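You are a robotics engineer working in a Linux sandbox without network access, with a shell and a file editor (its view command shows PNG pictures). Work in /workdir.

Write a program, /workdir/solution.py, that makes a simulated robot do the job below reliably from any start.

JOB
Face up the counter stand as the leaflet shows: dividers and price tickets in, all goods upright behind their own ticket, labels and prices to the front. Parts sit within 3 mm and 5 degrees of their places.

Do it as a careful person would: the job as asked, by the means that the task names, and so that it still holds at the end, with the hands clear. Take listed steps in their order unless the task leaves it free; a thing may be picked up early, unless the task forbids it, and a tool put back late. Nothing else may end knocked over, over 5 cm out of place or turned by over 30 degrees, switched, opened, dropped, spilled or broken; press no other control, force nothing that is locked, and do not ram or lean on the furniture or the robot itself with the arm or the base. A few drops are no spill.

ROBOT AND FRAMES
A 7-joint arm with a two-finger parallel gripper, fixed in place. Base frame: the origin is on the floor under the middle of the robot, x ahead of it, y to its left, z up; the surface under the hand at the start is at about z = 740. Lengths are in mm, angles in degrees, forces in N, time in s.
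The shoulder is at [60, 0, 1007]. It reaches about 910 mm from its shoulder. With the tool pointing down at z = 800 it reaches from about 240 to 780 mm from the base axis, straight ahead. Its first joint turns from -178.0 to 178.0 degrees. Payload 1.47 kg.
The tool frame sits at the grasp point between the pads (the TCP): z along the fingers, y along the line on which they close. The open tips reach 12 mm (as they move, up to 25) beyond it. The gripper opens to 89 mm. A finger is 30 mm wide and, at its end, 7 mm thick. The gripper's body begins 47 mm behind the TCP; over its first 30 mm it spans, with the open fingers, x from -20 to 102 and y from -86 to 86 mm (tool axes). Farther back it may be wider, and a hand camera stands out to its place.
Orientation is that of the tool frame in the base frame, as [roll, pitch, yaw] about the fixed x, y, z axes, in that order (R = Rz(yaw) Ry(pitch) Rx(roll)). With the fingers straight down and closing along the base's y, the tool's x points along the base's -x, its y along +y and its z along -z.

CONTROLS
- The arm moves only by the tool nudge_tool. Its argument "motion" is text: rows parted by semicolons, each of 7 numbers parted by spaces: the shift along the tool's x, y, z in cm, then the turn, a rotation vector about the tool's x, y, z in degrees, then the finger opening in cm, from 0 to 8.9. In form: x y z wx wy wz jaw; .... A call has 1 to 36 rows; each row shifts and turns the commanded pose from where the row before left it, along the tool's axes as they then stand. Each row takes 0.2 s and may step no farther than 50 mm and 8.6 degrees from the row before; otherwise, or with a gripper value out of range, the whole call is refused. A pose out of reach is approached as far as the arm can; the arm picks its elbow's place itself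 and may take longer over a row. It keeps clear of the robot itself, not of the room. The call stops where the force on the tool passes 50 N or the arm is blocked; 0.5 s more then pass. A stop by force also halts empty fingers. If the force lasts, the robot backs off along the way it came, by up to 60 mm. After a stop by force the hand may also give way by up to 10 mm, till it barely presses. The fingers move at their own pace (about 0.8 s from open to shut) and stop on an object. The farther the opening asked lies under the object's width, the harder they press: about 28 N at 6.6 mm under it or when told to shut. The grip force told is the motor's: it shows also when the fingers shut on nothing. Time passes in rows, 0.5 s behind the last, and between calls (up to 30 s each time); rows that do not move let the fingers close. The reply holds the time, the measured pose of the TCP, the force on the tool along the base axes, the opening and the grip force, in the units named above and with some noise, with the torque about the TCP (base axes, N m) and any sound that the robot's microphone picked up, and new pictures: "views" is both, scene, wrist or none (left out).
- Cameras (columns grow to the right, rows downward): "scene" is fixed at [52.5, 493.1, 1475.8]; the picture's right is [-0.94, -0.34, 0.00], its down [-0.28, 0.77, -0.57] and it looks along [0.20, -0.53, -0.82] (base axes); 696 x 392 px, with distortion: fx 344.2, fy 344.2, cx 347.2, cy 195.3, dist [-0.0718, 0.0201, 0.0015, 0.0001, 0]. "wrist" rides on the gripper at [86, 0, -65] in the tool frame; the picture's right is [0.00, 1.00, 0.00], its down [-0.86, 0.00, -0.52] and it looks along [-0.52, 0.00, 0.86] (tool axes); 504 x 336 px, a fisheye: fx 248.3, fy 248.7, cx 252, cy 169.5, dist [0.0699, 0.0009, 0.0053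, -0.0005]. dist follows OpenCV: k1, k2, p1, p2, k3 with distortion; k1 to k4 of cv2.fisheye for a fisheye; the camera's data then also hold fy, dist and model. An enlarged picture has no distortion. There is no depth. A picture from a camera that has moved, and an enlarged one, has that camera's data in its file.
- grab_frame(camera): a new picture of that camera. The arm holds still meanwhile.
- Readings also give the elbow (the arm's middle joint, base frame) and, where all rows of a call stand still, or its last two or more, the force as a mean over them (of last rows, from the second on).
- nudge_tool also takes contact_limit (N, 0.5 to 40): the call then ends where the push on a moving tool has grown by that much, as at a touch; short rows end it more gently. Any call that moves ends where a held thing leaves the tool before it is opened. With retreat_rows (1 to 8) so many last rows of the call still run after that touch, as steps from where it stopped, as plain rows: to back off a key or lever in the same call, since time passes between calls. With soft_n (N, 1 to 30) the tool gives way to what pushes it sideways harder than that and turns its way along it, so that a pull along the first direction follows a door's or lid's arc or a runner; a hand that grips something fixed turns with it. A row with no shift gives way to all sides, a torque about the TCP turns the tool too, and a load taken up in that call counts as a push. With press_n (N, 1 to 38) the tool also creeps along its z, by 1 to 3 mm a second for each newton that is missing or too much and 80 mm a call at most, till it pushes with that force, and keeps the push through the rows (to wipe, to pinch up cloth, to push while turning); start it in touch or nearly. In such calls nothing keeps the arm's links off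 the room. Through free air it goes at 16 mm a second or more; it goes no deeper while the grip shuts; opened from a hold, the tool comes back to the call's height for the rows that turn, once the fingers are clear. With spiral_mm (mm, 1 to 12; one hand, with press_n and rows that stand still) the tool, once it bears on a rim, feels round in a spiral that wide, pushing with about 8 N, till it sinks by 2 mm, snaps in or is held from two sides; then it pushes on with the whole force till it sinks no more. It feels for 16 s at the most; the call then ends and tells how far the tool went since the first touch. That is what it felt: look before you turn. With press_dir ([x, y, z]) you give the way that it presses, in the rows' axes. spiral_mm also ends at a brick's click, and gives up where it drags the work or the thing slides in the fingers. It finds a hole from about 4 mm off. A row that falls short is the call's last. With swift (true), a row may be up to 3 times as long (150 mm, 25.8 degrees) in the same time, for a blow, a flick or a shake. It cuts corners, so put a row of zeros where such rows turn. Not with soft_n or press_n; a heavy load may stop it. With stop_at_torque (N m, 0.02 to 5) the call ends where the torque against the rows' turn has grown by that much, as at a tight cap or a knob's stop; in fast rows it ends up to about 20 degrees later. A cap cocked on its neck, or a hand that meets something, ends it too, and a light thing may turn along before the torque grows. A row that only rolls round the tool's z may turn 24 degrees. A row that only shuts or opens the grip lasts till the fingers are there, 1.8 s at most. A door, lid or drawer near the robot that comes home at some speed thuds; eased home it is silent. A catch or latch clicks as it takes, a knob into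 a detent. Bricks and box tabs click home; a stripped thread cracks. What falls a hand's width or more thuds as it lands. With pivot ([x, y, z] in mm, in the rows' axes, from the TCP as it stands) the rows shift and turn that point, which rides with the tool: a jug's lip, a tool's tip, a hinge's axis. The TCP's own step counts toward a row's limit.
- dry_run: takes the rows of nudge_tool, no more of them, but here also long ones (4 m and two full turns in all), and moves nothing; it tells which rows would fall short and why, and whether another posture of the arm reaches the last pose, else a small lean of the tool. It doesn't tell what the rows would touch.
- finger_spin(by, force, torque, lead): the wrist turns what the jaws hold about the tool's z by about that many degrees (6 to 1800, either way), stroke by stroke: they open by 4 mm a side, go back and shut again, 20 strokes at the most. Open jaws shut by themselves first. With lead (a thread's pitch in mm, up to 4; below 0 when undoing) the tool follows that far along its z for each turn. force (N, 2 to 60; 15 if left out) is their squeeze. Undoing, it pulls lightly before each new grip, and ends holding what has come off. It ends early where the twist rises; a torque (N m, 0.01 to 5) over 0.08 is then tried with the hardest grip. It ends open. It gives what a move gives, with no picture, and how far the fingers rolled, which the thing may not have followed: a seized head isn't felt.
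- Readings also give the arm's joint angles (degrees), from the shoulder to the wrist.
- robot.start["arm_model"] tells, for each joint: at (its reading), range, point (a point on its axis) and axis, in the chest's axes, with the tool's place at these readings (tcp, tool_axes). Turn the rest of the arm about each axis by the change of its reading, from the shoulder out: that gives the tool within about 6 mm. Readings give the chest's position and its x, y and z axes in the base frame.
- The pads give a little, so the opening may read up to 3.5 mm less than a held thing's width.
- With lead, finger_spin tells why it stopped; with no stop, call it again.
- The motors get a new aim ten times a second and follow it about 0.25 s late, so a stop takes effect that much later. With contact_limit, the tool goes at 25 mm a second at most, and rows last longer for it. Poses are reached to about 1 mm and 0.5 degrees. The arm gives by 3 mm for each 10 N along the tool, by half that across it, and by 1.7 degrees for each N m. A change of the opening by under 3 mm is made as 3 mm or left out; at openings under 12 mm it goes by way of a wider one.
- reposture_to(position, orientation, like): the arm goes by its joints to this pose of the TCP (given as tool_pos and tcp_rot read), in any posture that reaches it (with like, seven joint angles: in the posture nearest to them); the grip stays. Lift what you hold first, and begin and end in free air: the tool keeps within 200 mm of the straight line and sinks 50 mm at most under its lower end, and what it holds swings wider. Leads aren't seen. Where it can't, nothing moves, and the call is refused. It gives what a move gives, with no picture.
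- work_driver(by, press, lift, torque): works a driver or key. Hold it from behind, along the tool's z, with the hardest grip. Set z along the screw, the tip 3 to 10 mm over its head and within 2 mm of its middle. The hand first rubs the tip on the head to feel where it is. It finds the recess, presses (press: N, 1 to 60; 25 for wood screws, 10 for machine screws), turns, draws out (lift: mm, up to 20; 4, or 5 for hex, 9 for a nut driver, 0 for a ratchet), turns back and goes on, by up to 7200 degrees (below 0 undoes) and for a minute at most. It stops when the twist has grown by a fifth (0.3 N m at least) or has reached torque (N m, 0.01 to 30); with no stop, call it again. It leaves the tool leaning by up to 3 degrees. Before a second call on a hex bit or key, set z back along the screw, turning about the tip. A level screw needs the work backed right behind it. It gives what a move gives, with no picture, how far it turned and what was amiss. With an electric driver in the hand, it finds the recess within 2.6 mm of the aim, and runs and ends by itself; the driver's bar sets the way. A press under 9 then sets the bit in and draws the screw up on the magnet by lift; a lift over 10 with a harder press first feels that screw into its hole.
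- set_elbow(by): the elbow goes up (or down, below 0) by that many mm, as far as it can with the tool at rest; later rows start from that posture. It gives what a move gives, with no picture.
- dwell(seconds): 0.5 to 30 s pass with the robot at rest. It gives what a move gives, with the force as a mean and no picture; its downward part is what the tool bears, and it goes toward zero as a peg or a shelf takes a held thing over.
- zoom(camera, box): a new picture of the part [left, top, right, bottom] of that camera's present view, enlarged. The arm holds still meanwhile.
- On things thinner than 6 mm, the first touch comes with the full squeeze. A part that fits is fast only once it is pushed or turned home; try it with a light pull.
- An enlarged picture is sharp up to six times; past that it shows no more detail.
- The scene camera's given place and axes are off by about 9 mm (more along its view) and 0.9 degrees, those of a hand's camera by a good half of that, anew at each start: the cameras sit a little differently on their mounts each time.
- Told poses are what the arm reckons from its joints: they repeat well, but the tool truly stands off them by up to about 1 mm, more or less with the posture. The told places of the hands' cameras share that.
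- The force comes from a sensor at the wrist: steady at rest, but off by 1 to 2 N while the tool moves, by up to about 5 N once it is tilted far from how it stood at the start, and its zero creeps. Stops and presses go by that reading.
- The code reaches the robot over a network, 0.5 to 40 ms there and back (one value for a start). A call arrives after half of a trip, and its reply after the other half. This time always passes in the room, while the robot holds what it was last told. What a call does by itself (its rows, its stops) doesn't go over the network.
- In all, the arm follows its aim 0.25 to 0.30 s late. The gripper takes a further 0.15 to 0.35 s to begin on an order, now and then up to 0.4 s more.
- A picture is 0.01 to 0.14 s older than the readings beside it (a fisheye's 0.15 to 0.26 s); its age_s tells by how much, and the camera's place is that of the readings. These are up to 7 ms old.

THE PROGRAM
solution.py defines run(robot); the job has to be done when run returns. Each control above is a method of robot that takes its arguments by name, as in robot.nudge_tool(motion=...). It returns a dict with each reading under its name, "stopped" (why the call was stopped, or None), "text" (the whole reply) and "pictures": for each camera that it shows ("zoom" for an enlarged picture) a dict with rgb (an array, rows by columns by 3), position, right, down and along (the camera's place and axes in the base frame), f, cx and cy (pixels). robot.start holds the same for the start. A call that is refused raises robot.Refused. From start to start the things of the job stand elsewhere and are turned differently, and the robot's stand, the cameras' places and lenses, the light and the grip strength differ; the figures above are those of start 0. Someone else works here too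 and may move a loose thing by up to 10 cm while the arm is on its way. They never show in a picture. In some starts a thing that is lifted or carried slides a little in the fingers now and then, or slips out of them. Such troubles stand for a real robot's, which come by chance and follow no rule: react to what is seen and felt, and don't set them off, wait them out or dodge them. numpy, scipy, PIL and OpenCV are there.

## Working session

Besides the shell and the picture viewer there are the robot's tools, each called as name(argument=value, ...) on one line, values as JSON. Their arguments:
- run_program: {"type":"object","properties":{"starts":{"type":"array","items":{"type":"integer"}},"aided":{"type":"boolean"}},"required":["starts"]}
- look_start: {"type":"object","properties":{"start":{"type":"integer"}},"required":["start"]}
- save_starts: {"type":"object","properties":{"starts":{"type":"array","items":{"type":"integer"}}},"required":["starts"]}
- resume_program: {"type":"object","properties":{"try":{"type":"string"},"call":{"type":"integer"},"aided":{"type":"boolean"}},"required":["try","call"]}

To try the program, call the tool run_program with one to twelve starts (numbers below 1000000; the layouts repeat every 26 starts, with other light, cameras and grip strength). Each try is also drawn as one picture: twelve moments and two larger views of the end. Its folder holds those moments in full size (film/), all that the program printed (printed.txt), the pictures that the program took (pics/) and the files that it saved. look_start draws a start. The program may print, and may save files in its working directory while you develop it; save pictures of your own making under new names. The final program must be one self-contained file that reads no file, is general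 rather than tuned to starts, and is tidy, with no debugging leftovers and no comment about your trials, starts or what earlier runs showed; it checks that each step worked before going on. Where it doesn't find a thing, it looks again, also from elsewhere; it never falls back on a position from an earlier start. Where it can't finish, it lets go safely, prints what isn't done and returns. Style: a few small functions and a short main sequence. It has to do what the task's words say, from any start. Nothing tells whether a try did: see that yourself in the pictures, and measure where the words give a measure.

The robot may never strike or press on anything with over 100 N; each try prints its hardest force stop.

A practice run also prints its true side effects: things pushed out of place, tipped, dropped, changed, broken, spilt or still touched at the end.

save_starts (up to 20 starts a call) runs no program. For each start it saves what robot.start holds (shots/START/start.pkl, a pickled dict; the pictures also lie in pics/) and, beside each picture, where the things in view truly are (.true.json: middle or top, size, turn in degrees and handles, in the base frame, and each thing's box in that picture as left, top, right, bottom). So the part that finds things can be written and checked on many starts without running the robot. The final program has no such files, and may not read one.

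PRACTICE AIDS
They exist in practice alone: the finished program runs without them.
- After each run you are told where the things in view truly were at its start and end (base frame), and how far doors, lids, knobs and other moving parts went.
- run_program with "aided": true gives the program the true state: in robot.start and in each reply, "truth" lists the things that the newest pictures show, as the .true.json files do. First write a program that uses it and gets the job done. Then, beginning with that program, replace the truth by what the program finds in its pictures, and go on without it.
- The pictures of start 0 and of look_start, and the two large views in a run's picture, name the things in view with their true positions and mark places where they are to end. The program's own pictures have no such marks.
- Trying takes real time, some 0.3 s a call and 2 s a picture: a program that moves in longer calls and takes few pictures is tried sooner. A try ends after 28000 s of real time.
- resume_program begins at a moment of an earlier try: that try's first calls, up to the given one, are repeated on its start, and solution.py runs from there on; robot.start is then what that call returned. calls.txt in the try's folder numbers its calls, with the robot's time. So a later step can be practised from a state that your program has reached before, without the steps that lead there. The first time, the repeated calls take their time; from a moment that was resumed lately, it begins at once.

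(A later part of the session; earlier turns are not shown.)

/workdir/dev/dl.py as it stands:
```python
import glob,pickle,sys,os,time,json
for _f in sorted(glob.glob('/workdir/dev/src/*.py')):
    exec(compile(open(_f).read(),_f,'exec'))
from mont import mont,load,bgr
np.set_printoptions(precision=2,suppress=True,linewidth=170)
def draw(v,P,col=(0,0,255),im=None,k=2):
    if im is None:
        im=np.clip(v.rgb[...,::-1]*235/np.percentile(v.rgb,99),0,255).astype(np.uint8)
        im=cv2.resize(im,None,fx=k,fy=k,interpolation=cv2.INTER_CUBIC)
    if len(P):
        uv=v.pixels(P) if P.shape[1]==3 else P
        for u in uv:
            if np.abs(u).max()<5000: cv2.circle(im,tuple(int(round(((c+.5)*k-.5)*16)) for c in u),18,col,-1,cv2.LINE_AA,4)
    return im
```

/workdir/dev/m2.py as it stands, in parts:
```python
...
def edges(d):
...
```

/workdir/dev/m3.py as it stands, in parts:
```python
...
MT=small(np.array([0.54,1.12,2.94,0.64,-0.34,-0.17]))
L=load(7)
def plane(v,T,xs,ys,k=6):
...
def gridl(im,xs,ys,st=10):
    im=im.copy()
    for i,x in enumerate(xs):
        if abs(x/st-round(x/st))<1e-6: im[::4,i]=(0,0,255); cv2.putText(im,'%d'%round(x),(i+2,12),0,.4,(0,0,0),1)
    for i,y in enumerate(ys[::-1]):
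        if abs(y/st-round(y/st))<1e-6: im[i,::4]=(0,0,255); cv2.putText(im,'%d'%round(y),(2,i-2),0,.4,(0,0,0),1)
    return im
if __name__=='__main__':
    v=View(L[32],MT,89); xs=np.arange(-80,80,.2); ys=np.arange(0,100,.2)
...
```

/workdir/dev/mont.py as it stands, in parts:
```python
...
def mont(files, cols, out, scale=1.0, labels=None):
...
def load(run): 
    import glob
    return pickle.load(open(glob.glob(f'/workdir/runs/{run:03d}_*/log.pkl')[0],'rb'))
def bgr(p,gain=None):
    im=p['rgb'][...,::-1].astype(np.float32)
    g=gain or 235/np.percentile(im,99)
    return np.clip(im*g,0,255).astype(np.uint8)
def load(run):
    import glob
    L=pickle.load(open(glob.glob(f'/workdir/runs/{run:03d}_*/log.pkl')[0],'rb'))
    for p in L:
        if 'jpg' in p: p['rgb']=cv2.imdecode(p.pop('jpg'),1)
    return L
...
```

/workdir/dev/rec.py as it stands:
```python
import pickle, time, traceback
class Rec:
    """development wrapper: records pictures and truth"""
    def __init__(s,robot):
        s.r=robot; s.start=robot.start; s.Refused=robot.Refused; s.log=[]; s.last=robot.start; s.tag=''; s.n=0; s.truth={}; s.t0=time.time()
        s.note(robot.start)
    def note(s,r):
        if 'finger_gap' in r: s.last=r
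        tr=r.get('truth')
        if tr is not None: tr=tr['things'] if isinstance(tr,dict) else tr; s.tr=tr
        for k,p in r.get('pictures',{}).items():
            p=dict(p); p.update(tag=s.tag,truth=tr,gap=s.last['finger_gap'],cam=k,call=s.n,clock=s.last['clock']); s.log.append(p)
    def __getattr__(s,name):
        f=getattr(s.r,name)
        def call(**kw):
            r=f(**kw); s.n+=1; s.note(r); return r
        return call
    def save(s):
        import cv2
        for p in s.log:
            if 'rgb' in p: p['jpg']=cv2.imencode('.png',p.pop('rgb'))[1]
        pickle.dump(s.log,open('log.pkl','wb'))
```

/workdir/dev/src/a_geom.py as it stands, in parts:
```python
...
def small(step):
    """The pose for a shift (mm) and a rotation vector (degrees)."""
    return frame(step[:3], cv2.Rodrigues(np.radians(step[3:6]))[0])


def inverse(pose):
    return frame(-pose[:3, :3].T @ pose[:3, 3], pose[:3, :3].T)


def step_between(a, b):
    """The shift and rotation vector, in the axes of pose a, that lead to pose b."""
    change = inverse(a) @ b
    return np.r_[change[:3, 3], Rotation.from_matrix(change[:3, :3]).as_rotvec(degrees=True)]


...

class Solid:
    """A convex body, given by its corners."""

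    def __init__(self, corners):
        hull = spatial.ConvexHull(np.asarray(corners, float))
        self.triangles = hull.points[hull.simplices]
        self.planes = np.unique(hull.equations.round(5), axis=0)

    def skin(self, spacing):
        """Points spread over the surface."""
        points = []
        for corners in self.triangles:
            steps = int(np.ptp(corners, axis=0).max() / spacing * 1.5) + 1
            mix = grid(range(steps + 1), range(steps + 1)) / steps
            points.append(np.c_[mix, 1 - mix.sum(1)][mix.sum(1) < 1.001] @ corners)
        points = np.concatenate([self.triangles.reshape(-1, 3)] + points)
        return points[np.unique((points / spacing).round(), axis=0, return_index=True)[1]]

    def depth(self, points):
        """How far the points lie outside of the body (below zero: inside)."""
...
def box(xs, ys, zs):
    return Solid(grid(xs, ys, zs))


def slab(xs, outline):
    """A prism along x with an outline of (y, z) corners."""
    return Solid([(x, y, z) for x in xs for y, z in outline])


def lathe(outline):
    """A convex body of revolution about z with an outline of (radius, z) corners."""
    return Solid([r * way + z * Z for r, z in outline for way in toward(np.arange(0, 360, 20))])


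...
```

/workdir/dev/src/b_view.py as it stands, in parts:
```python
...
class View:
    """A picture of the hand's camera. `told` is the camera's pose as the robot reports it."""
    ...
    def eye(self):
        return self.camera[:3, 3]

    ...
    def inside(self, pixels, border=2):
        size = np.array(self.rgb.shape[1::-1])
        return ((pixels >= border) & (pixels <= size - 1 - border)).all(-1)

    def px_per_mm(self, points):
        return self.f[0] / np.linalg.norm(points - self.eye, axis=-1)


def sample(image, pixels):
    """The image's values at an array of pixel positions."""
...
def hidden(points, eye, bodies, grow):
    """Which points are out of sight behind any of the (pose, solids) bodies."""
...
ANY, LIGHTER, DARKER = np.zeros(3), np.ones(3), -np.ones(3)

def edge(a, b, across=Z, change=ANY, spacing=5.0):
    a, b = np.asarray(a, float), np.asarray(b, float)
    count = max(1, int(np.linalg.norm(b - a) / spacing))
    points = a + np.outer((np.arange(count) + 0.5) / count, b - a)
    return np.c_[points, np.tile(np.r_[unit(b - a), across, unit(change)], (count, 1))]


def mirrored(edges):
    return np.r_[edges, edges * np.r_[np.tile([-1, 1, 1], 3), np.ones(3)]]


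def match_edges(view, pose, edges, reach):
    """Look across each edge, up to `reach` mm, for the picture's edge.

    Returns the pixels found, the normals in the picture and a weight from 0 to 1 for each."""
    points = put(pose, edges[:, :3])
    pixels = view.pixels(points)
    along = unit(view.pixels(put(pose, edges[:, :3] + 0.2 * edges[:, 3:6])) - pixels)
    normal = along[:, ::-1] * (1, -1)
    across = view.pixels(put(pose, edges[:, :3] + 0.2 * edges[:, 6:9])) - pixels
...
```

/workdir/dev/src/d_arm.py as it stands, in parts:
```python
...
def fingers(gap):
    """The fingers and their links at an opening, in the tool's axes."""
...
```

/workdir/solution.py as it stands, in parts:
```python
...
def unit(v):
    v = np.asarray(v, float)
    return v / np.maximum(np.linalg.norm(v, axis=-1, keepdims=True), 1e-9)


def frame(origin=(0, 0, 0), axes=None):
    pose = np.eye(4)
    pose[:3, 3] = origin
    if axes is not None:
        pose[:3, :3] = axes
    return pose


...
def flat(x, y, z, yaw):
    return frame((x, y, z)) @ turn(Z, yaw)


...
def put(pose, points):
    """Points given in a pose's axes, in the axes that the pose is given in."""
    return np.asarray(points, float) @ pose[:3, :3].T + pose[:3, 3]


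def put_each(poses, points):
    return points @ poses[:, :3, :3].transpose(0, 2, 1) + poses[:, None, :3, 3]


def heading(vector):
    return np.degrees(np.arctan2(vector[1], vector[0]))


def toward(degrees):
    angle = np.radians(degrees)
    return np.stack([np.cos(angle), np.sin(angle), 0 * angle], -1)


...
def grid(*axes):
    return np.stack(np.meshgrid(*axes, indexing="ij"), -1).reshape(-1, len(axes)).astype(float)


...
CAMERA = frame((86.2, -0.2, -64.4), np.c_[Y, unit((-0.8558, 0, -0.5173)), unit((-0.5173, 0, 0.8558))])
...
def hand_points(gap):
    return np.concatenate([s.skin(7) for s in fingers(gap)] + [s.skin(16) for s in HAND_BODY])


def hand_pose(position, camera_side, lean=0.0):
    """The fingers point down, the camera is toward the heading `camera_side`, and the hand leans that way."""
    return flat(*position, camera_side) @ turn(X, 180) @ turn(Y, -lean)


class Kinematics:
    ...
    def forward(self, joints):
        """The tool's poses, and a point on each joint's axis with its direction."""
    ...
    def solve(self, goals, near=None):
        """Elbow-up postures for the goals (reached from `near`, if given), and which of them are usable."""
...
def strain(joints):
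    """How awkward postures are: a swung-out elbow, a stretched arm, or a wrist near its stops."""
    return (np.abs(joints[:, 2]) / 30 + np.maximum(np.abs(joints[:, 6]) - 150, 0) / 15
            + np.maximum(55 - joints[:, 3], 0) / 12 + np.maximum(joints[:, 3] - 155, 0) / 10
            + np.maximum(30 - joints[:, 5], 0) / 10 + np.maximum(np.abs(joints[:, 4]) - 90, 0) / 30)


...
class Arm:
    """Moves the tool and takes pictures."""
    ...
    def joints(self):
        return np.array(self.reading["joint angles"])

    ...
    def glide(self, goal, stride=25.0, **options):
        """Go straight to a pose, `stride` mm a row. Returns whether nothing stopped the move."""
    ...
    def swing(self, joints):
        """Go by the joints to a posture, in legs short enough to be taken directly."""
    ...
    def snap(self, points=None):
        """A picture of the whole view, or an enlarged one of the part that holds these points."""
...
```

View /workdir/dev/a.png

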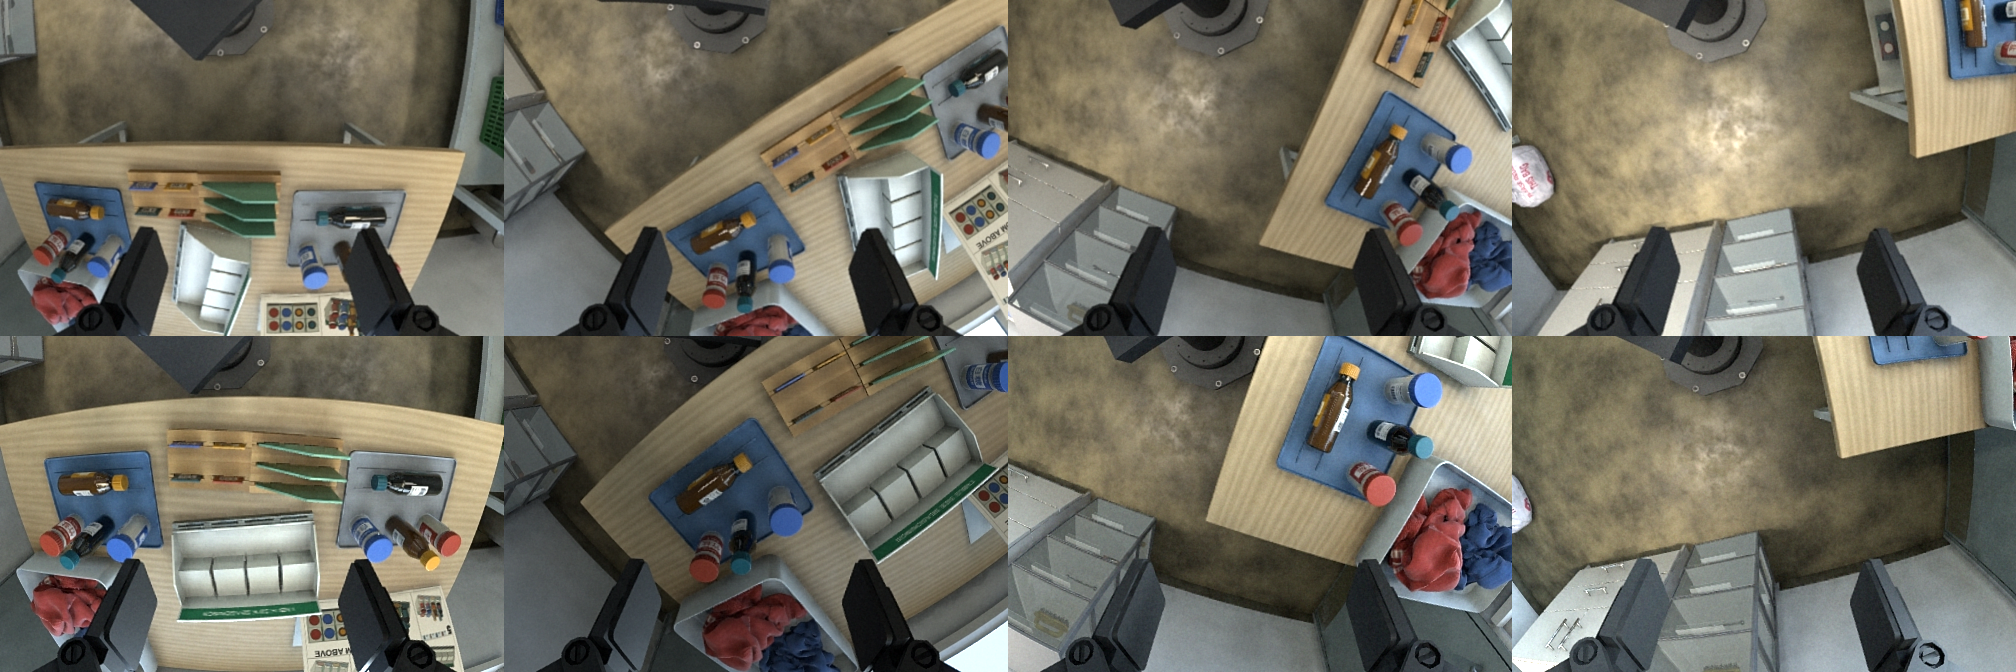

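```bash
cd /workdir/dev; cat > x6.py <<'EOF'
def look_pose(target, side, distance, lean=0.0):
    pose=hand_pose((0,0,0),side,lean)
    pose[:3,3]=target-put(pose@CAMERA,unit((0,-0.12,1))*distance)
    return pose
def run(robot):
    robot=Rec(robot); arm=Arm(robot); k=arm.kinematics
    T=json.load(open('/workdir/dev/truth.json'))
    def go(G):
        q,ok=k.solve(G)
        if not ok[0] or strain(q)[0]>4.5 or G[2,3]<930: return False
        path=np.linspace(arm.joints,q[0],12)
        low=put_each(k.forward(path)[0],hand_points(89))[...,2].min()
        if low<905:
            arm.glide(frame(Z*50-toward(heading(arm.pose[:3,3]))*30)@arm.pose)
            G2=frame(Z*50-toward(heading(G[:3,3]))*30)@G; q2,ok2=k.solve(G2,q[0])
            if not ok2[0]: return False
            arm.swing(q2[0])
        arm.swing(q[0]); return True
    side=-1 if arm.joints[6]>0 else 1
    for az in (75,40,5):
        G=hand_pose(k.shoulder*[1,1,0]+toward(az)*400+Z*1130,az+180-side*30,-14)
        go(G); robot.tag='survey'; arm.snap()
    things=[]
    for p in robot.log:
        for t in p['truth'] or []:
            if not any(t['name']==u['name'] and np.linalg.norm(np.subtract(t['centre'],u['centre']))<10 for u in things): things.append(t)
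    def now(t):
        c=[u for u in robot.tr if u['name']==t['name'] and np.linalg.norm(np.subtract(t['centre'],u['centre']))<(120 if 'stand' in t['name'] else 20)]
        return c[0] if c else t
    st=[t for t in things if 'stand' in t['name']][0]
    for s,d,l in ((-70,290,0),(-25,330,-20),(20,300,10),(70,290,0),(180,330,-20)):
        st=now(st); S=flat(*st['centre'][:2],740,st['yaw'])
        if go(look_pose(put(S,(0,0,55)),st['yaw']-90+s,d,l)):
            robot.tag='cal'; arm.snap(put(S,grid((-145,145),(-85,85),(0,125))))
    for t in things:
        if 'stand' in t['name']: continue
        c=np.array(t['centre'],float)
        if 'ticket' in t['name']: opts=[(t['yaw']-90+s,260,0) for s in (0,60,150)]
        elif 'divider' in t['name']: opts=[(t['yaw']-90+s,240,0) for s in (0,-50)]
        elif t['tilt']>45: opts=[(heading(c)+s,260,-15) for s in (100,-100)]
        else: opts=[(t['yaw']-90+s,230,5) for s in (0,60,180,-120)]
        for j,(s,d,l) in enumerate(opts):
            if go(look_pose(c,s,d,l)):
                robot.tag=f"{t['name']}|{t['centre']}|{j}"; h=40 if 'ticket' in t['name'] else 85 if t['tilt']>45 or 'divider' in t['name'] else 38
                arm.snap(c+grid((-h,h),(-h,h),(-1,1))*[1,1,t['size'][2]/2+5 if t['tilt']<45 else 25])
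    robot.save(); print(len(robot.log),arm.reading['clock'])
import json
EOF
echo '{}' > truth.json; cd ..; cat dev/src/*.py dev/rec.py dev/x6.py > solution.py
```

```text
(no output)
```

run_program(starts=[3,20,7], aided=true)

```text
start 3: the program ran to its end; ended at 221 s after 138 calls; force stops 0; side effects: none; picture: runs/012_start3/film.png
truly, at the start (base frame, mm): counter stand middle [317.0, 503.0, 802.0], turned -40.0 degrees; lane divider middle [94.0, 413.0, 787.0], turned 42.0 degrees; lane divider middle [121.0, 437.0, 787.0], turned 42.0 degrees; lane divider middle [148.0, 461.0, 787.0], turned 42.0 degrees; soy sauce price ticket middle [272.0, 314.0, 764.0], turned -48.0 degrees; small soy sauce bottle middle [-21.0, 615.0, 767.0], turned 45.0 degrees; small soy sauce bottle middle [491.0, 244.0, 819.0], turned 125.0 degrees; vinegar price ticket middle [178.0, 329.0, 764.0], turned -48.0 degrees; small vinegar bottle middle [46.0, 689.0, 819.0], turned -120.0 degrees; small vinegar bottle middle [417.0, 177.0, 767.0], turned -135.0 degrees; sugar price ticket middle [227.0, 274.0, 764.0], turned -48.0 degrees; small sugar jar middle [105.0, 630.0, 795.0], turned 15.0 degrees; small sugar jar middle [432.0, 303.0, 795.0], turned 175.0 degrees; salt price ticket middle [222.0, 369.0, 764.0], turned -48.0 degrees; small salt jar middle [-13.0, 749.0, 795.0], turned 85.0 degrees; small salt jar middle [551.0, 185.0, 795.0], turned -100.0 degrees
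truly, at the end (base frame, mm): counter stand middle [317.0, 503.0, 802.0], turned -40.0 degrees; lane divider middle [94.0, 413.0, 787.0], turned 42.0 degrees; lane divider middle [121.0, 437.0, 787.0], turned 42.0 degrees; lane divider middle [148.0, 461.0, 787.0], turned 42.0 degrees; soy sauce price ticket middle [272.0, 314.0, 764.0], turned -48.0 degrees; small soy sauce bottle middle [-21.0, 615.0, 767.0], turned 45.0 degrees; small soy sauce bottle middle [491.0, 244.0, 819.0], turned 125.0 degrees; vinegar price ticket middle [178.0, 329.0, 764.0], turned -48.0 degrees; small vinegar bottle middle [46.0, 689.0, 819.0], turned -120.0 degrees; small vinegar bottle middle [417.0, 177.0, 767.0], turned -135.0 degrees; sugar price ticket middle [227.0, 274.0, 764.0], turned -48.0 degrees; small sugar jar middle [105.0, 630.0, 795.0], turned 15.0 degrees; small sugar jar middle [432.0, 303.0, 795.0], turned 175.0 degrees; salt price ticket middle [222.0, 369.0, 764.0], turned -48.0 degrees; small salt jar middle [-13.0, 749.0, 795.0], turned 85.0 degrees; small salt jar middle [551.0, 185.0, 795.0], turned -100.0 degrees
46 221.1

start 20: the program ran to its end; ended at 230 s after 174 calls; force stops 0; side effects: none; picture: runs/012_start20/film.png
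truly, at the start (base frame, mm): counter stand middle [523.0, 40.0, 802.0], turned -103.0 degrees; lane divider middle [297.0, 129.0, 787.0], turned 1.0 degrees; lane divider middle [333.0, 129.0, 787.0], turned 1.0 degrees; lane divider middle [369.0, 130.0, 787.0], turned 1.0 degrees; soy sauce price ticket middle [365.0, -62.0, 764.0], turned -89.0 degrees; small soy sauce bottle middle [370.0, 350.0, 767.0], turned 0.0 degrees; small soy sauce bottle middle [470.0, -275.0, 819.0], turned 80.0 degrees; vinegar price ticket middle [304.0, 11.0, 764.0], turned -89.0 degrees; small vinegar bottle middle [470.0, 355.0, 819.0], turned -165.0 degrees; small vinegar bottle middle [370.0, -270.0, 767.0], turned 180.0 degrees; sugar price ticket middle [305.0, -63.0, 764.0], turned -89.0 degrees; small sugar jar middle [470.0, 271.0, 795.0], turned -30.0 degrees; small sugar jar middle [470.0, -191.0, 795.0], turned 130.0 degrees; salt price ticket middle [364.0, 12.0, 764.0], turned -89.0 degrees; small salt jar middle [470.0, 439.0, 795.0], turned 40.0 degrees; small salt jar middle [470.0, -359.0, 795.0], turned -145.0 degrees
truly, at the end (base frame, mm): counter stand middle [523.0, 40.0, 802.0], turned -103.0 degrees; lane divider middle [297.0, 129.0, 787.0], turned 1.0 degrees; lane divider middle [333.0, 129.0, 787.0], turned 1.0 degrees; lane divider middle [369.0, 130.0, 787.0], turned 1.0 degrees; soy sauce price ticket middle [365.0, -62.0, 764.0], turned -89.0 degrees; small soy sauce bottle middle [370.0, 350.0, 767.0], turned 0.0 degrees; small soy sauce bottle middle [470.0, -275.0, 819.0], turned 80.0 degrees; vinegar price ticket middle [304.0, 11.0, 764.0], turned -89.0 degrees; small vinegar bottle middle [470.0, 355.0, 819.0], turned -165.0 degrees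; small vinegar bottle middle [370.0, -270.0, 767.0], turned 180.0 degrees; sugar price ticket middle [305.0, -63.0, 764.0], turned -89.0 degrees; small sugar jar middle [470.0, 271.0, 795.0], turned -30.0 degrees; small sugar jar middle [470.0, -191.0, 795.0], turned 130.0 degrees; salt price ticket middle [364.0, 12.0, 764.0], turned -89.0 degrees; small salt jar middle [470.0, 439.0, 795.0], turned 40.0 degrees; small salt jar middle [470.0, -359.0, 795.0], turned -145.0 degrees
56 229.8

start 7: the program ran to its end; ended at 225 s after 170 calls; force stops 0; side effects: none; picture: runs/012_start7/film.png
truly, at the start (base frame, mm): counter stand middle [384.0, 428.0, 802.0], turned -32.0 degrees; lane divider middle [162.0, 325.0, 787.0], turned 45.0 degrees; lane divider middle [187.0, 350.0, 787.0], turned 45.0 degrees; lane divider middle [213.0, 375.0, 787.0], turned 45.0 degrees; soy sauce price ticket middle [344.0, 235.0, 764.0], turned -45.0 degrees; small soy sauce bottle middle [50.0, 544.0, 767.0], turned 45.0 degrees; small soy sauce bottle middle [562.0, 173.0, 819.0], turned 125.0 degrees; vinegar price ticket middle [250.0, 245.0, 764.0], turned -45.0 degrees; small vinegar bottle middle [117.0, 619.0, 819.0], turned -120.0 degrees; small vinegar bottle middle [488.0, 106.0, 767.0], turned -135.0 degrees; sugar price ticket middle [302.0, 193.0, 764.0], turned -45.0 degrees; small sugar jar middle [176.0, 559.0, 795.0], turned 15.0 degrees; small sugar jar middle [503.0, 233.0, 795.0], turned 175.0 degrees; salt price ticket middle [292.0, 288.0, 764.0], turned -45.0 degrees; small salt jar middle [57.0, 678.0, 795.0], turned 85.0 degrees; small salt jar middle [636.0, 103.0, 795.0], turned 37.0 degrees
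truly, at the end (base frame, mm): counter stand middle [384.0, 428.0, 802.0], turned -32.0 degrees; lane divider middle [162.0, 325.0, 787.0], turned 45.0 degrees; lane divider middle [187.0, 350.0, 787.0], turned 45.0 degrees; lane divider middle [213.0, 375.0, 787.0], turned 45.0 degrees; soy sauce price ticket middle [344.0, 235.0, 764.0], turned -45.0 degrees; small soy sauce bottle middle [50.0, 544.0, 767.0], turned 45.0 degrees; small soy sauce bottle middle [562.0, 173.0, 819.0], turned 125.0 degrees; vinegar price ticket middle [250.0, 245.0, 764.0], turned -45.0 degrees; small vinegar bottle middle [117.0, 619.0, 819.0], turned -120.0 degrees; small vinegar bottle middle [488.0, 106.0, 767.0], turned -135.0 degrees; sugar price ticket middle [302.0, 193.0, 764.0], turned -45.0 degrees; small sugar jar middle [176.0, 559.0, 795.0], turned 15.0 degrees; small sugar jar middle [503.0, 233.0, 795.0], turned 175.0 degrees; salt price ticket middle [292.0, 288.0, 764.0], turned -45.0 degrees; small salt jar middle [57.0, 678.0, 795.0], turned 85.0 degrees; small salt jar middle [636.0, 103.0, 795.0], turned 37.0 degrees
55 225.1
```

```bash
cd /workdir/dev; python -c "
from dl import *
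L=load(12,20)[2:]
print([(i,p['tag'][:14],p['rgb'].shape[:2]) for i,p in enumerate(L)])
mont([bgr(p) for p in L[3:]],9,'a.png',scale=0.44,labels=list(range(5,200)))
"
```

```text
[(0, 'survey', (336, 504)), (1, 'survey', (336, 504)), (2, 'survey', (336, 504)), (3, 'cal', (504, 504)), (4, 'cal', (504, 504)), (5, 'cal', (504, 504)), (6, 'cal', (504, 504)), (7, 'cal', (504, 504)), (8, 'lane divider|[', (504, 504)), (9, 'lane divider|[', (504, 504)), (10, 'lane divider|[', (504, 504)), (11, 'lane divider|[', (504, 504)), (12, 'lane divider|[', (504, 504)), (13, 'lane divider|[', (504, 504)), (14, 'soy sauce pric', (504, 504)), (15, 'soy sauce pric', (504, 504)), (16, 'soy sauce pric', (504, 504)), (17, 'small soy sauc', (504, 504)), (18, 'small soy sauc', (504, 504)), (19, 'small soy sauc', (504, 504)), (20, 'small soy sauc', (504, 504)), (21, 'small soy sauc', (504, 504)), (22, 'small soy sauc', (504, 504)), (23, 'vinegar price ', (504, 504)), (24, 'vinegar price ', (504, 504)), (25, 'vinegar price ', (504, 504)), (26, 'small vinegar ', (504, 504)), (27, 'small vinegar ', (504, 504)), (28, 'small vinegar ', (504, 504)), (29, 'small vinegar ', (504, 504)), (30, 'small vinegar ', (504, 504)), (31, 'small vinegar ', (504, 504)), (32, 'sugar price ti', (504, 504)), (33, 'sugar price ti', (504, 504)), (34, 'sugar price ti', (504, 504)), (35, 'small sugar ja', (504, 504)), (36, 'small sugar ja', (504, 504)), (37, 'small sugar ja', (504, 504)), (38, 'small sugar ja', (504, 504)), (39, 'small sugar ja', (504, 504)), (40, 'small sugar ja', (504, 504)), (41, 'small sugar ja', (504, 504)), (42, 'small sugar ja', (504, 504)), (43, 'salt price tic', (504, 504)), (44, 'salt price tic', (504, 504)), (45, 'salt price tic', (504, 504)), (46, 'small salt jar', (504, 504)), (47, 'small salt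 jar', (504, 504)), (48, 'small salt jar', (504, 504)), (49, 'small salt jar', (504, 504)), (50, 'small salt jar', (504, 504)), (51, 'small salt jar', (504, 504)), (52, 'small salt jar', (504, 504)), (53, 'small salt jar', (504, 504))]
```

View /workdir/dev/a.png

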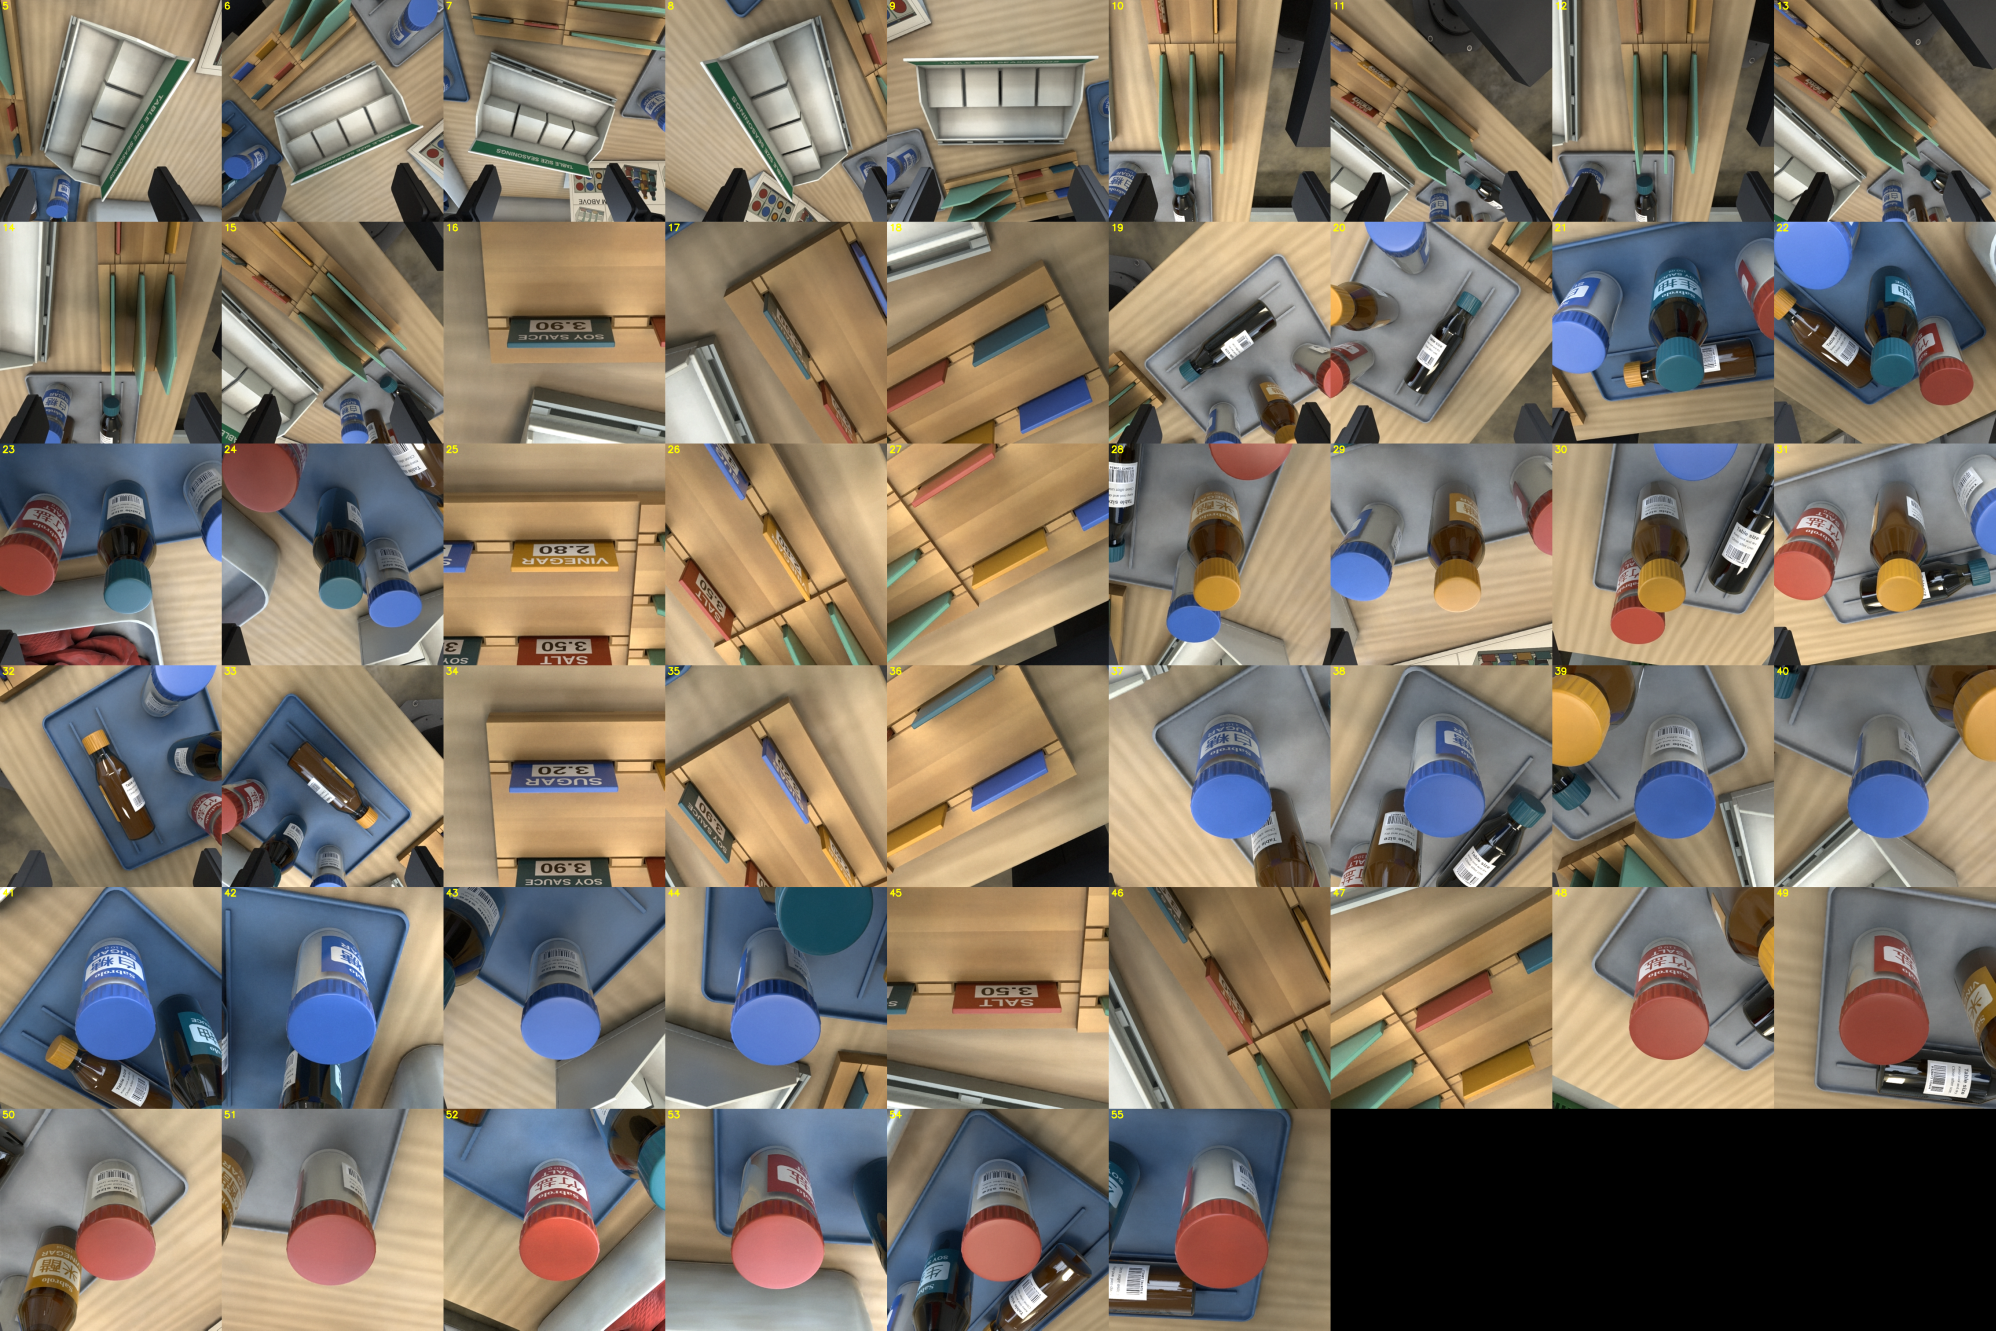

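```bash
cd /workdir/dev; cp -r src src_old; python - <<'EOF'
s=open('src/b_view.py').read()
head=s[:s.index('def match_edges')]
new='''def edge_strength(view, pixels, normal, offsets, change):
    """How strongly the picture shows each edge at offsets (pixels) along its normal."""
    line = pixels[:, None] + offsets[..., None] * normal[:, None]
    along = normal[:, None, ::-1] * (1, -1)
    half = np.maximum(offsets[:, 1] - offsets[:, 0], 1.0)[:, None, None] * normal[:, None]
    slope = np.mean([sample(view.log, line + half + k * along) - sample(view.log, line - half + k * along)
                     for k in (-3, -1, 1, 3)], 0)
    signed = (slope * change[:, None]).sum(2)
    return np.where(change.any(1)[:, None], signed, np.linalg.norm(slope, axis=2)) * view.inside(line, 3)


def probe(view, edges, pose, nudged, reach):
    """Look across the edges, `reach` mm each way.

    Returns for each edge point the offsets looked at (mm), the edge's strength there,
    and how far the edge shifts when the pose changes to each of the nudged ones."""
    points = put(pose, edges[:, :3])
    pixels, scale = view.pixels(points), view.px_per_mm(points)[:, None]
    normal = unit(view.pixels(put(pose, edges[:, :3] + 0.2 * edges[:, 3:6])) - pixels)[:, ::-1] * (1, -1)
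    across = view.pixels(put(pose, edges[:, :3] + 0.2 * edges[:, 6:9])) - pixels
    normal *= np.where((normal * across).sum(1) < 0, -1, 1)[:, None]
    offsets = np.maximum(reach, 2 / scale) * np.linspace(-1, 1, 41)
    shifts = ((view.pixels(put_each(nudged, edges[:, :3])) - pixels) * normal).sum(2).T / scale
    return offsets, edge_strength(view, pixels, normal, offsets * scale, edges[:, 9:]), shifts


def vote(offsets, strength, slopes, spread, reach):
    """Of many steps tried, the one that lays the most edges on edges of the picture."""
    sizes = np.minimum(spread, 0.8 * reach / (np.percentile(np.abs(slopes), 80, axis=0) + 1e-6))
    tries = np.random.default_rng(0).uniform(-1, 1, (5000, len(sizes)))
    merit = ndimage.maximum_filter1d(np.sqrt(np.clip(strength - 0.03, 0, 0.3)), 3, axis=1)
    merit = np.pad(ndimage.gaussian_filter1d(merit, 1.0, axis=1), ((0, 0), (1, 1)), "mean")
    rows = np.arange(0, len(slopes), len(slopes) // 400 + 1)
    index = np.clip((tries * sizes) @ slopes[rows].T / offsets[rows, -1] * 20 + 21.5, 0, 42).astype(int)
    return sizes * tries[(merit[rows, index].mean(1) * (1 - 0.1 * (tries ** 2).mean(1))).argmax()]


def peaks(offsets, strength):
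    """The offset of the likeliest edge in each row, and a weight from 0 to 1."""
    inner = strength[:, 1:-1]
    tops = (inner >= strength[:, :-2]) & (inner > strength[:, 2:]) & (inner > 0.04)
    merit = tops * np.sqrt(np.abs(inner)) * (1 - 0.5 * np.linspace(-1, 1, inner.shape[1]) ** 2)
    rows, best = np.arange(len(inner)), merit.argmax(1) + 1
    before, here, after = (strength[rows, best + k] for k in (-1, 0, 1))
    between = np.clip(0.5 * (before - after) / np.minimum(before + after - 2 * here, -1e-6), -0.5, 0.5)
    return offsets[rows, best] + between * offsets[:, -1] / 20, np.clip(here / 0.2, 0, 1) * tops.any(1)


def settle(miss, weight, slopes, state, spread, scale):
    """The step that best takes up the misses (mm), heeding outliers little and the spread of each unknown."""
    trust = min(1.0, 150 / max(weight.sum(), 1)) / 0.3 ** 2
    step = np.zeros(len(state))
    for _ in range(6):
        pull = trust * weight / (1 + ((miss - slopes @ step) / scale) ** 2)
        normal = slopes.T @ (slopes * pull[:, None]) + np.diag((spread / 2) ** -2.0)
        step = np.linalg.solve(normal, slopes.T @ (pull * miss) - state / (spread / 2) ** 2)
    return step


def align(edges_in, views, poses_for, spread, reach):
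    """Fit unknowns, each within about its spread, so that a model's edges lie on those of the pictures.

    poses_for(unknowns) gives the model's pose for each view and edges_in(view, pose) its edges in sight.
    Returns the unknowns and the share of the edges that the pictures bear out."""
    spread, state = np.asarray(spread, float), np.zeros(len(spread))
    for reach in [r for r in (reach, reach / 2.5) if r > 2.5] + [2.5, 1.5, 1.0, 0.8]:
        nudged = np.array([poses_for(state + 0.01 * d) for d in np.eye(len(state))])
        probes = [probe(view, edges, pose, nudged[:, i], reach)
                  for i, (view, pose) in enumerate(zip(views, poses_for(state)))
                  if len(edges := edges_in(view, pose))]
        if sum(len(found[0]) for found in probes) < 12:
            return state, 0.0
        offsets, strength, shifts = map(np.concatenate, zip(*probes))
        miss, weight = peaks(offsets, strength)
        if reach > 2.5:
            state = state + vote(offsets, strength, shifts / 0.01, spread, reach)
        else:
            state = state + settle(miss, weight, shifts / 0.01, state, spread, offsets[:, -1] / 4)
    return state, np.mean((weight > 0.25) & (np.abs(miss) < offsets[:, -1] / 2))
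'''
open('src/b_view.py','w').write(head+new)
s=open('src/a_geom.py').read()
s=s.replace('''        self.planes = np.unique(hull.equations.round(5), axis=0)
''','''        self.planes = np.unique(hull.equations.round(5), axis=0)
        self.hull = hull

    @functools.cached_property
    def rims(self):
        """Rows for points along the edges: place, direction, and the normals of the two faces that meet."""
        rows, normals = [], self.hull.equations[:, :3]
        for face, (corners, neighbours) in enumerate(zip(self.triangles, self.hull.neighbors)):
            for k, other in enumerate(neighbours):
                if other > face and normals[face] @ normals[other] < 0.9999:
                    rows.append(row_of_points(corners[k - 1], corners[k - 2], normals[face], normals[other]))
        return np.concatenate(rows)
''')
s=s.replace('''class Solid:''','''def row_of_points(a, b, *extras):
    """Rows for points from a to b: the place, the direction from a to b, and the extras."""
    a, b = np.asarray(a, float), np.asarray(b, float)
    count = int(np.clip(np.linalg.norm(b - a) ** 0.7, 1, 24))
    points = a + np.outer((np.arange(count) + 0.75) / (count + 0.5), b - a)
    return np.c_[points, np.tile(np.concatenate([unit(b - a), *extras]), (count, 1))]


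class Solid:''')
s=s.replace('''def lathe(outline):''','''def lathe(outline, step=20):''').replace("np.arange(0, 360, 20)","np.arange(0, 360, step)")
open('src/a_geom.py','w').write(s)
s=open('src/b_view.py').read()
a=s.index('def edge(a'); b=s.index('def mirrored')
s=s[:a]+'''def edge(a, b, across, change):
    return row_of_points(a, b, across, unit(change))


def outline(solid, eye, change, creases=True):
    """The edges that a convex solid shows; `change` is the colour's change outward at its silhouette."""
    rims = solid.rims
    first, second = (((eye - rims[:, :3]) * rims[:, k:k + 3]).sum(1) > 0 for k in (6, 9))
    sharp = creases & ((rims[:, 6:9] * rims[:, 9:]).sum(1) < 0.9)
    rows = np.c_[rims[:, :6], unit(rims[:, 6:9] + rims[:, 9:]), np.outer(first != second, unit(change))]
    return rows[(first != second) | (first & sharp)]


'''+s[b:]
open('src/b_view.py','w').write(s)
EOF
cat > m4.py <<'EOF'
from dl import *
GREEN=np.array([1.,.45,.7])
def stand_edges():
    rows=[edge((0,75.8,93.3),(134,75.8,93.3),-Z,GREEN),edge((0,75.8,122.8),(134,75.8,122.8),Z,GREEN),edge((135.9,75.8,95),(135.9,75.8,121),X,GREEN),
      edge((8,6,56.6),(60,6,56.6),Y+Z,ANY),edge((76,6,56.6),(132,6,56.6),Y+Z,ANY),
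      edge((0,-67.83,23.15),(134,-67.83,23.15),Y+Z,LIGHTER),edge((0,-63.78,23.15),(134,-63.78,23.15),Z-Y,LIGHTER),
      edge((0,-80.5,15.7),(138,-80.5,15.7),Y+Z,ANY),edge((0,80,125),(138,80,125),Z-Y,LIGHTER)]
    for c,s in ((0,1),(68,-1),(68,1)):
        rows+=[edge((c+s*2.4,9,54.65),(c+s*2.4,72,54.65),s*X+Z,LIGHTER),edge((c+s*2.4,6,16),(c+s*2.4,6,50),s*X,LIGHTER)]
    for c in (34,102):
        rows+=[edge((c-24,-71.71,14),(c+24,-71.71,14),Y+Z,LIGHTER),edge((c-24,-76.06,14),(c+24,-76.06,14),Z-Y,LIGHTER)]
    for x,s in ((140.06,-1),(136.4,1)):
        rows+=[edge((x,20,86.4),(x,72,86.4),s*X+Z,LIGHTER),edge((x,-60,33.67),(x,12,83.56),s*X+Z,LIGHTER)]
    return mirrored(np.concatenate(rows))
SE=stand_edges()
solids=[box((-140,140),(-68,80),(0,6)),box((-140,140),(-80,-68),(0,13)),box((-140,140),(-68,-64),(0,23)),box((-140,140),(76,80),(0,124.5))]
solids+=[slab((s*136.3,s*139.7),[(-64,0),(-64,30),(16,86),(76,86),(76,0)]) for s in(1,-1)]
solids+=[box((a+2.8,b-2.8),(6.3,76),(0,54)) for a,b in((-140,-68),(-68,0),(0,68),(68,140))]
def sight(view,pose,E,own):
    P=put(pose,E[:,:3])
    return E[view.inside(view.pixels(P),5)&~hidden(P,view.eye,[(pose,own)],-0.2)&~hidden(P,view.eye,[(view.tool,fingers(round(view.gap)))],3)]
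def tr(p,name,c=None):
    l=[t for t in p['truth'] if name in t['name']]
    return l[0] if c is None else min(l,key=lambda t:np.linalg.norm(np.subtract(t['centre'],c)))
def calib(L):
    V=[View(p,np.eye(4),89) for p in L if p['tag']=='cal']; t=tr([p for p in L if p['tag']=='cal'][0],'stand'); S=flat(*t['centre'][:2],740,t['yaw'])
    own=[]
    for v in V:
        x,sup=align(lambda v,p:sight(v,p,SE,solids),[v],lambda x:[S@small(x)],[10,10,5,.8,.8,2],12); own.append(S@small(x))
    def poses(x): return [v.told@inverse(v.told@small(x[6:]))@S@small(x[:6]) for v in V]
    def miss(x): return np.r_[np.concatenate([step_between(a,b)*[1,1,.5,2,2,2] for a,b in zip(own,poses(x))]),x*[0,0,.5,9,9,0,.05,.05,.05,.3,.3,.3]]
    x0=optimize.least_squares(miss,np.zeros(12),loss='soft_l1').x
    x,sup=align(lambda v,p:sight(v,p,SE,solids),V,lambda x:poses(x0+x),[5,5,1,.1,.1,1,5,5,5,1,1,1],2)
    return small((x0+x)[6:]),x0,x0+x,sup
if __name__=='__main__':
  for s in (3,20,7):
    t=time.time(); L=load(12,s); M,x0,x,sup=calib(L); print(s,x0,x,sup,time.time()-t,sep='\n')
EOF
python m4.py
```

```text
3
[ 1.38  0.04 -0.2  -0.03 -0.    0.06  1.84 -1.18  2.86 -0.35  0.15 -0.21]
[ 1.34  0.23 -0.97 -0.09 -0.01 -0.12  2.34 -1.46  3.65 -0.35  0.05 -0.07]
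0.9253034547152195
0.8477866649627686
20
[-0.47  1.38 -0.23 -0.02  0.01 -0.34 -2.62  0.15 -7.52 -0.73 -0.42  0.75]
[-0.52  1.46 -0.39 -0.02  0.03 -0.62 -2.26 -0.04 -7.31 -0.74 -0.52  0.99]
0.9341778440139096
0.9523177146911621
7
[-0.86 -0.31 -0.47 -0.05  0.01  0.3   1.68 -4.99  2.12 -0.21  0.1   0.13]
[-0.9  -0.1  -1.28 -0.1   0.    0.24  2.   -5.39  3.03 -0.23  0.05  0.17]
0.9208364451082898
0.9579131603240967
```

```bash
cd /workdir/dev; cat > m5.py <<'EOF'
from m4 import *
COL={'soy':(40,110,125),'vinegar':(225,150,50),'sugar':(70,110,215),'salt':(195,75,65)}
def chroma(c): l=np.log(np.array(c,float)); return l-l.mean()
def round_edges(name,d,eye):
    r,h,H=d[:3]
    return outline(lathe([(r,H-h),(r,H)],5),eye,-chroma(COL[name]),False)
def dataset(s):
    L=load(12,s); M=calib(L)[0]; G={}
    for p in L:
        if '|' in p['tag']:
            n,c,j=p['tag'].split('|'); G.setdefault((n,c),[]).append(p)
    return M,[(n,tr(ps[0],n,eval(c)),[View(p,M,89) for p in ps]) for (n,c),ps in G.items()]
if __name__=='__main__':
  out=[];un=[]
  for s in (20,3):
    M,D=dataset(s)
    for n,t,V in D:
        if 'small' not in n or t['tilt']>45 or len(V)<3: continue
        name=n.split()[1]; d=(25.3,17,102) if 'jar' in n else (14,19,150)
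        P=flat(*t['centre'][:2],t['foot_top_z'][0],t['yaw']); cap=lathe([(d[0],d[2]-d[1]),(d[0],d[2])],5)
        def E(v,p):
            e=outline(cap,put(inverse(p),v.eye),-chroma(COL[name]),False); return e[e[:,2]>d[2]-d[1]+.1]
        x,sup=align(E,V,lambda x:[P@small(x)]*len(V),[5,5,4,.01,.01,.01],8)
        print(s,n,x[:3],sup); P=P@small(x)
        if s==20 and t['centre'][1]<0 or name=='vinegar' and s==20:
            for j in (0,1,2):
                v=V[j]; out.append(draw(v,put(P,E(v,P)[:,:3]),k=1.3))
            r=22.3 if 'bottle' in n else 23.5
            for j,a in ((0,0),(1,60),(2,180)):
                from m3 import gridl
                v=V[j]; xs=np.arange(-70,70,.25)+a; ys=np.arange(0,110,.25); g=grid(ys[::-1],xs)
                Q=toward(g[:,1]-90)*r+np.outer(g[:,0],Z)
                im=sample(v.rgb,v.pixels(put(P,Q))).reshape(len(ys),len(xs),3)
                un.append(gridl(np.clip(im[...,::-1]*235/np.percentile(v.rgb,99),0,255).astype(np.uint8),xs,ys))
  mont(out,3,'a.png',scale=.8); mont(un,3,'b.png')
EOF
sed -i 's/^L=load(7)/L=None/' m3.py; python m5.py
```

```text
20 small soy sauce bottle [-0.09 -0.83 -0.38] 0.6476190476190476
20 small vinegar bottle [-0.04 -0.15 -0.82] 0.4811320754716981
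20 small sugar jar [ 0.6   0.24 -1.03] 0.8409090909090909
20 small sugar jar [-0.63 -0.45 -0.43] 0.7136363636363636
20 small salt jar [ 0.43 -0.59 -1.13] 0.8272727272727273
20 small salt jar [-1.02  0.33 -0.63] 0.75
3 small soy sauce bottle [-1.23  0.05 -0.7 ] 0.6666666666666666
3 small sugar jar [ 1.22 -0.95 -1.25] 0.8136363636363636
3 small sugar jar [-0.75  0.83 -0.71] 0.8136363636363636
3 small salt jar [ 1.3   0.47 -0.96] 0.7681818181818182
```

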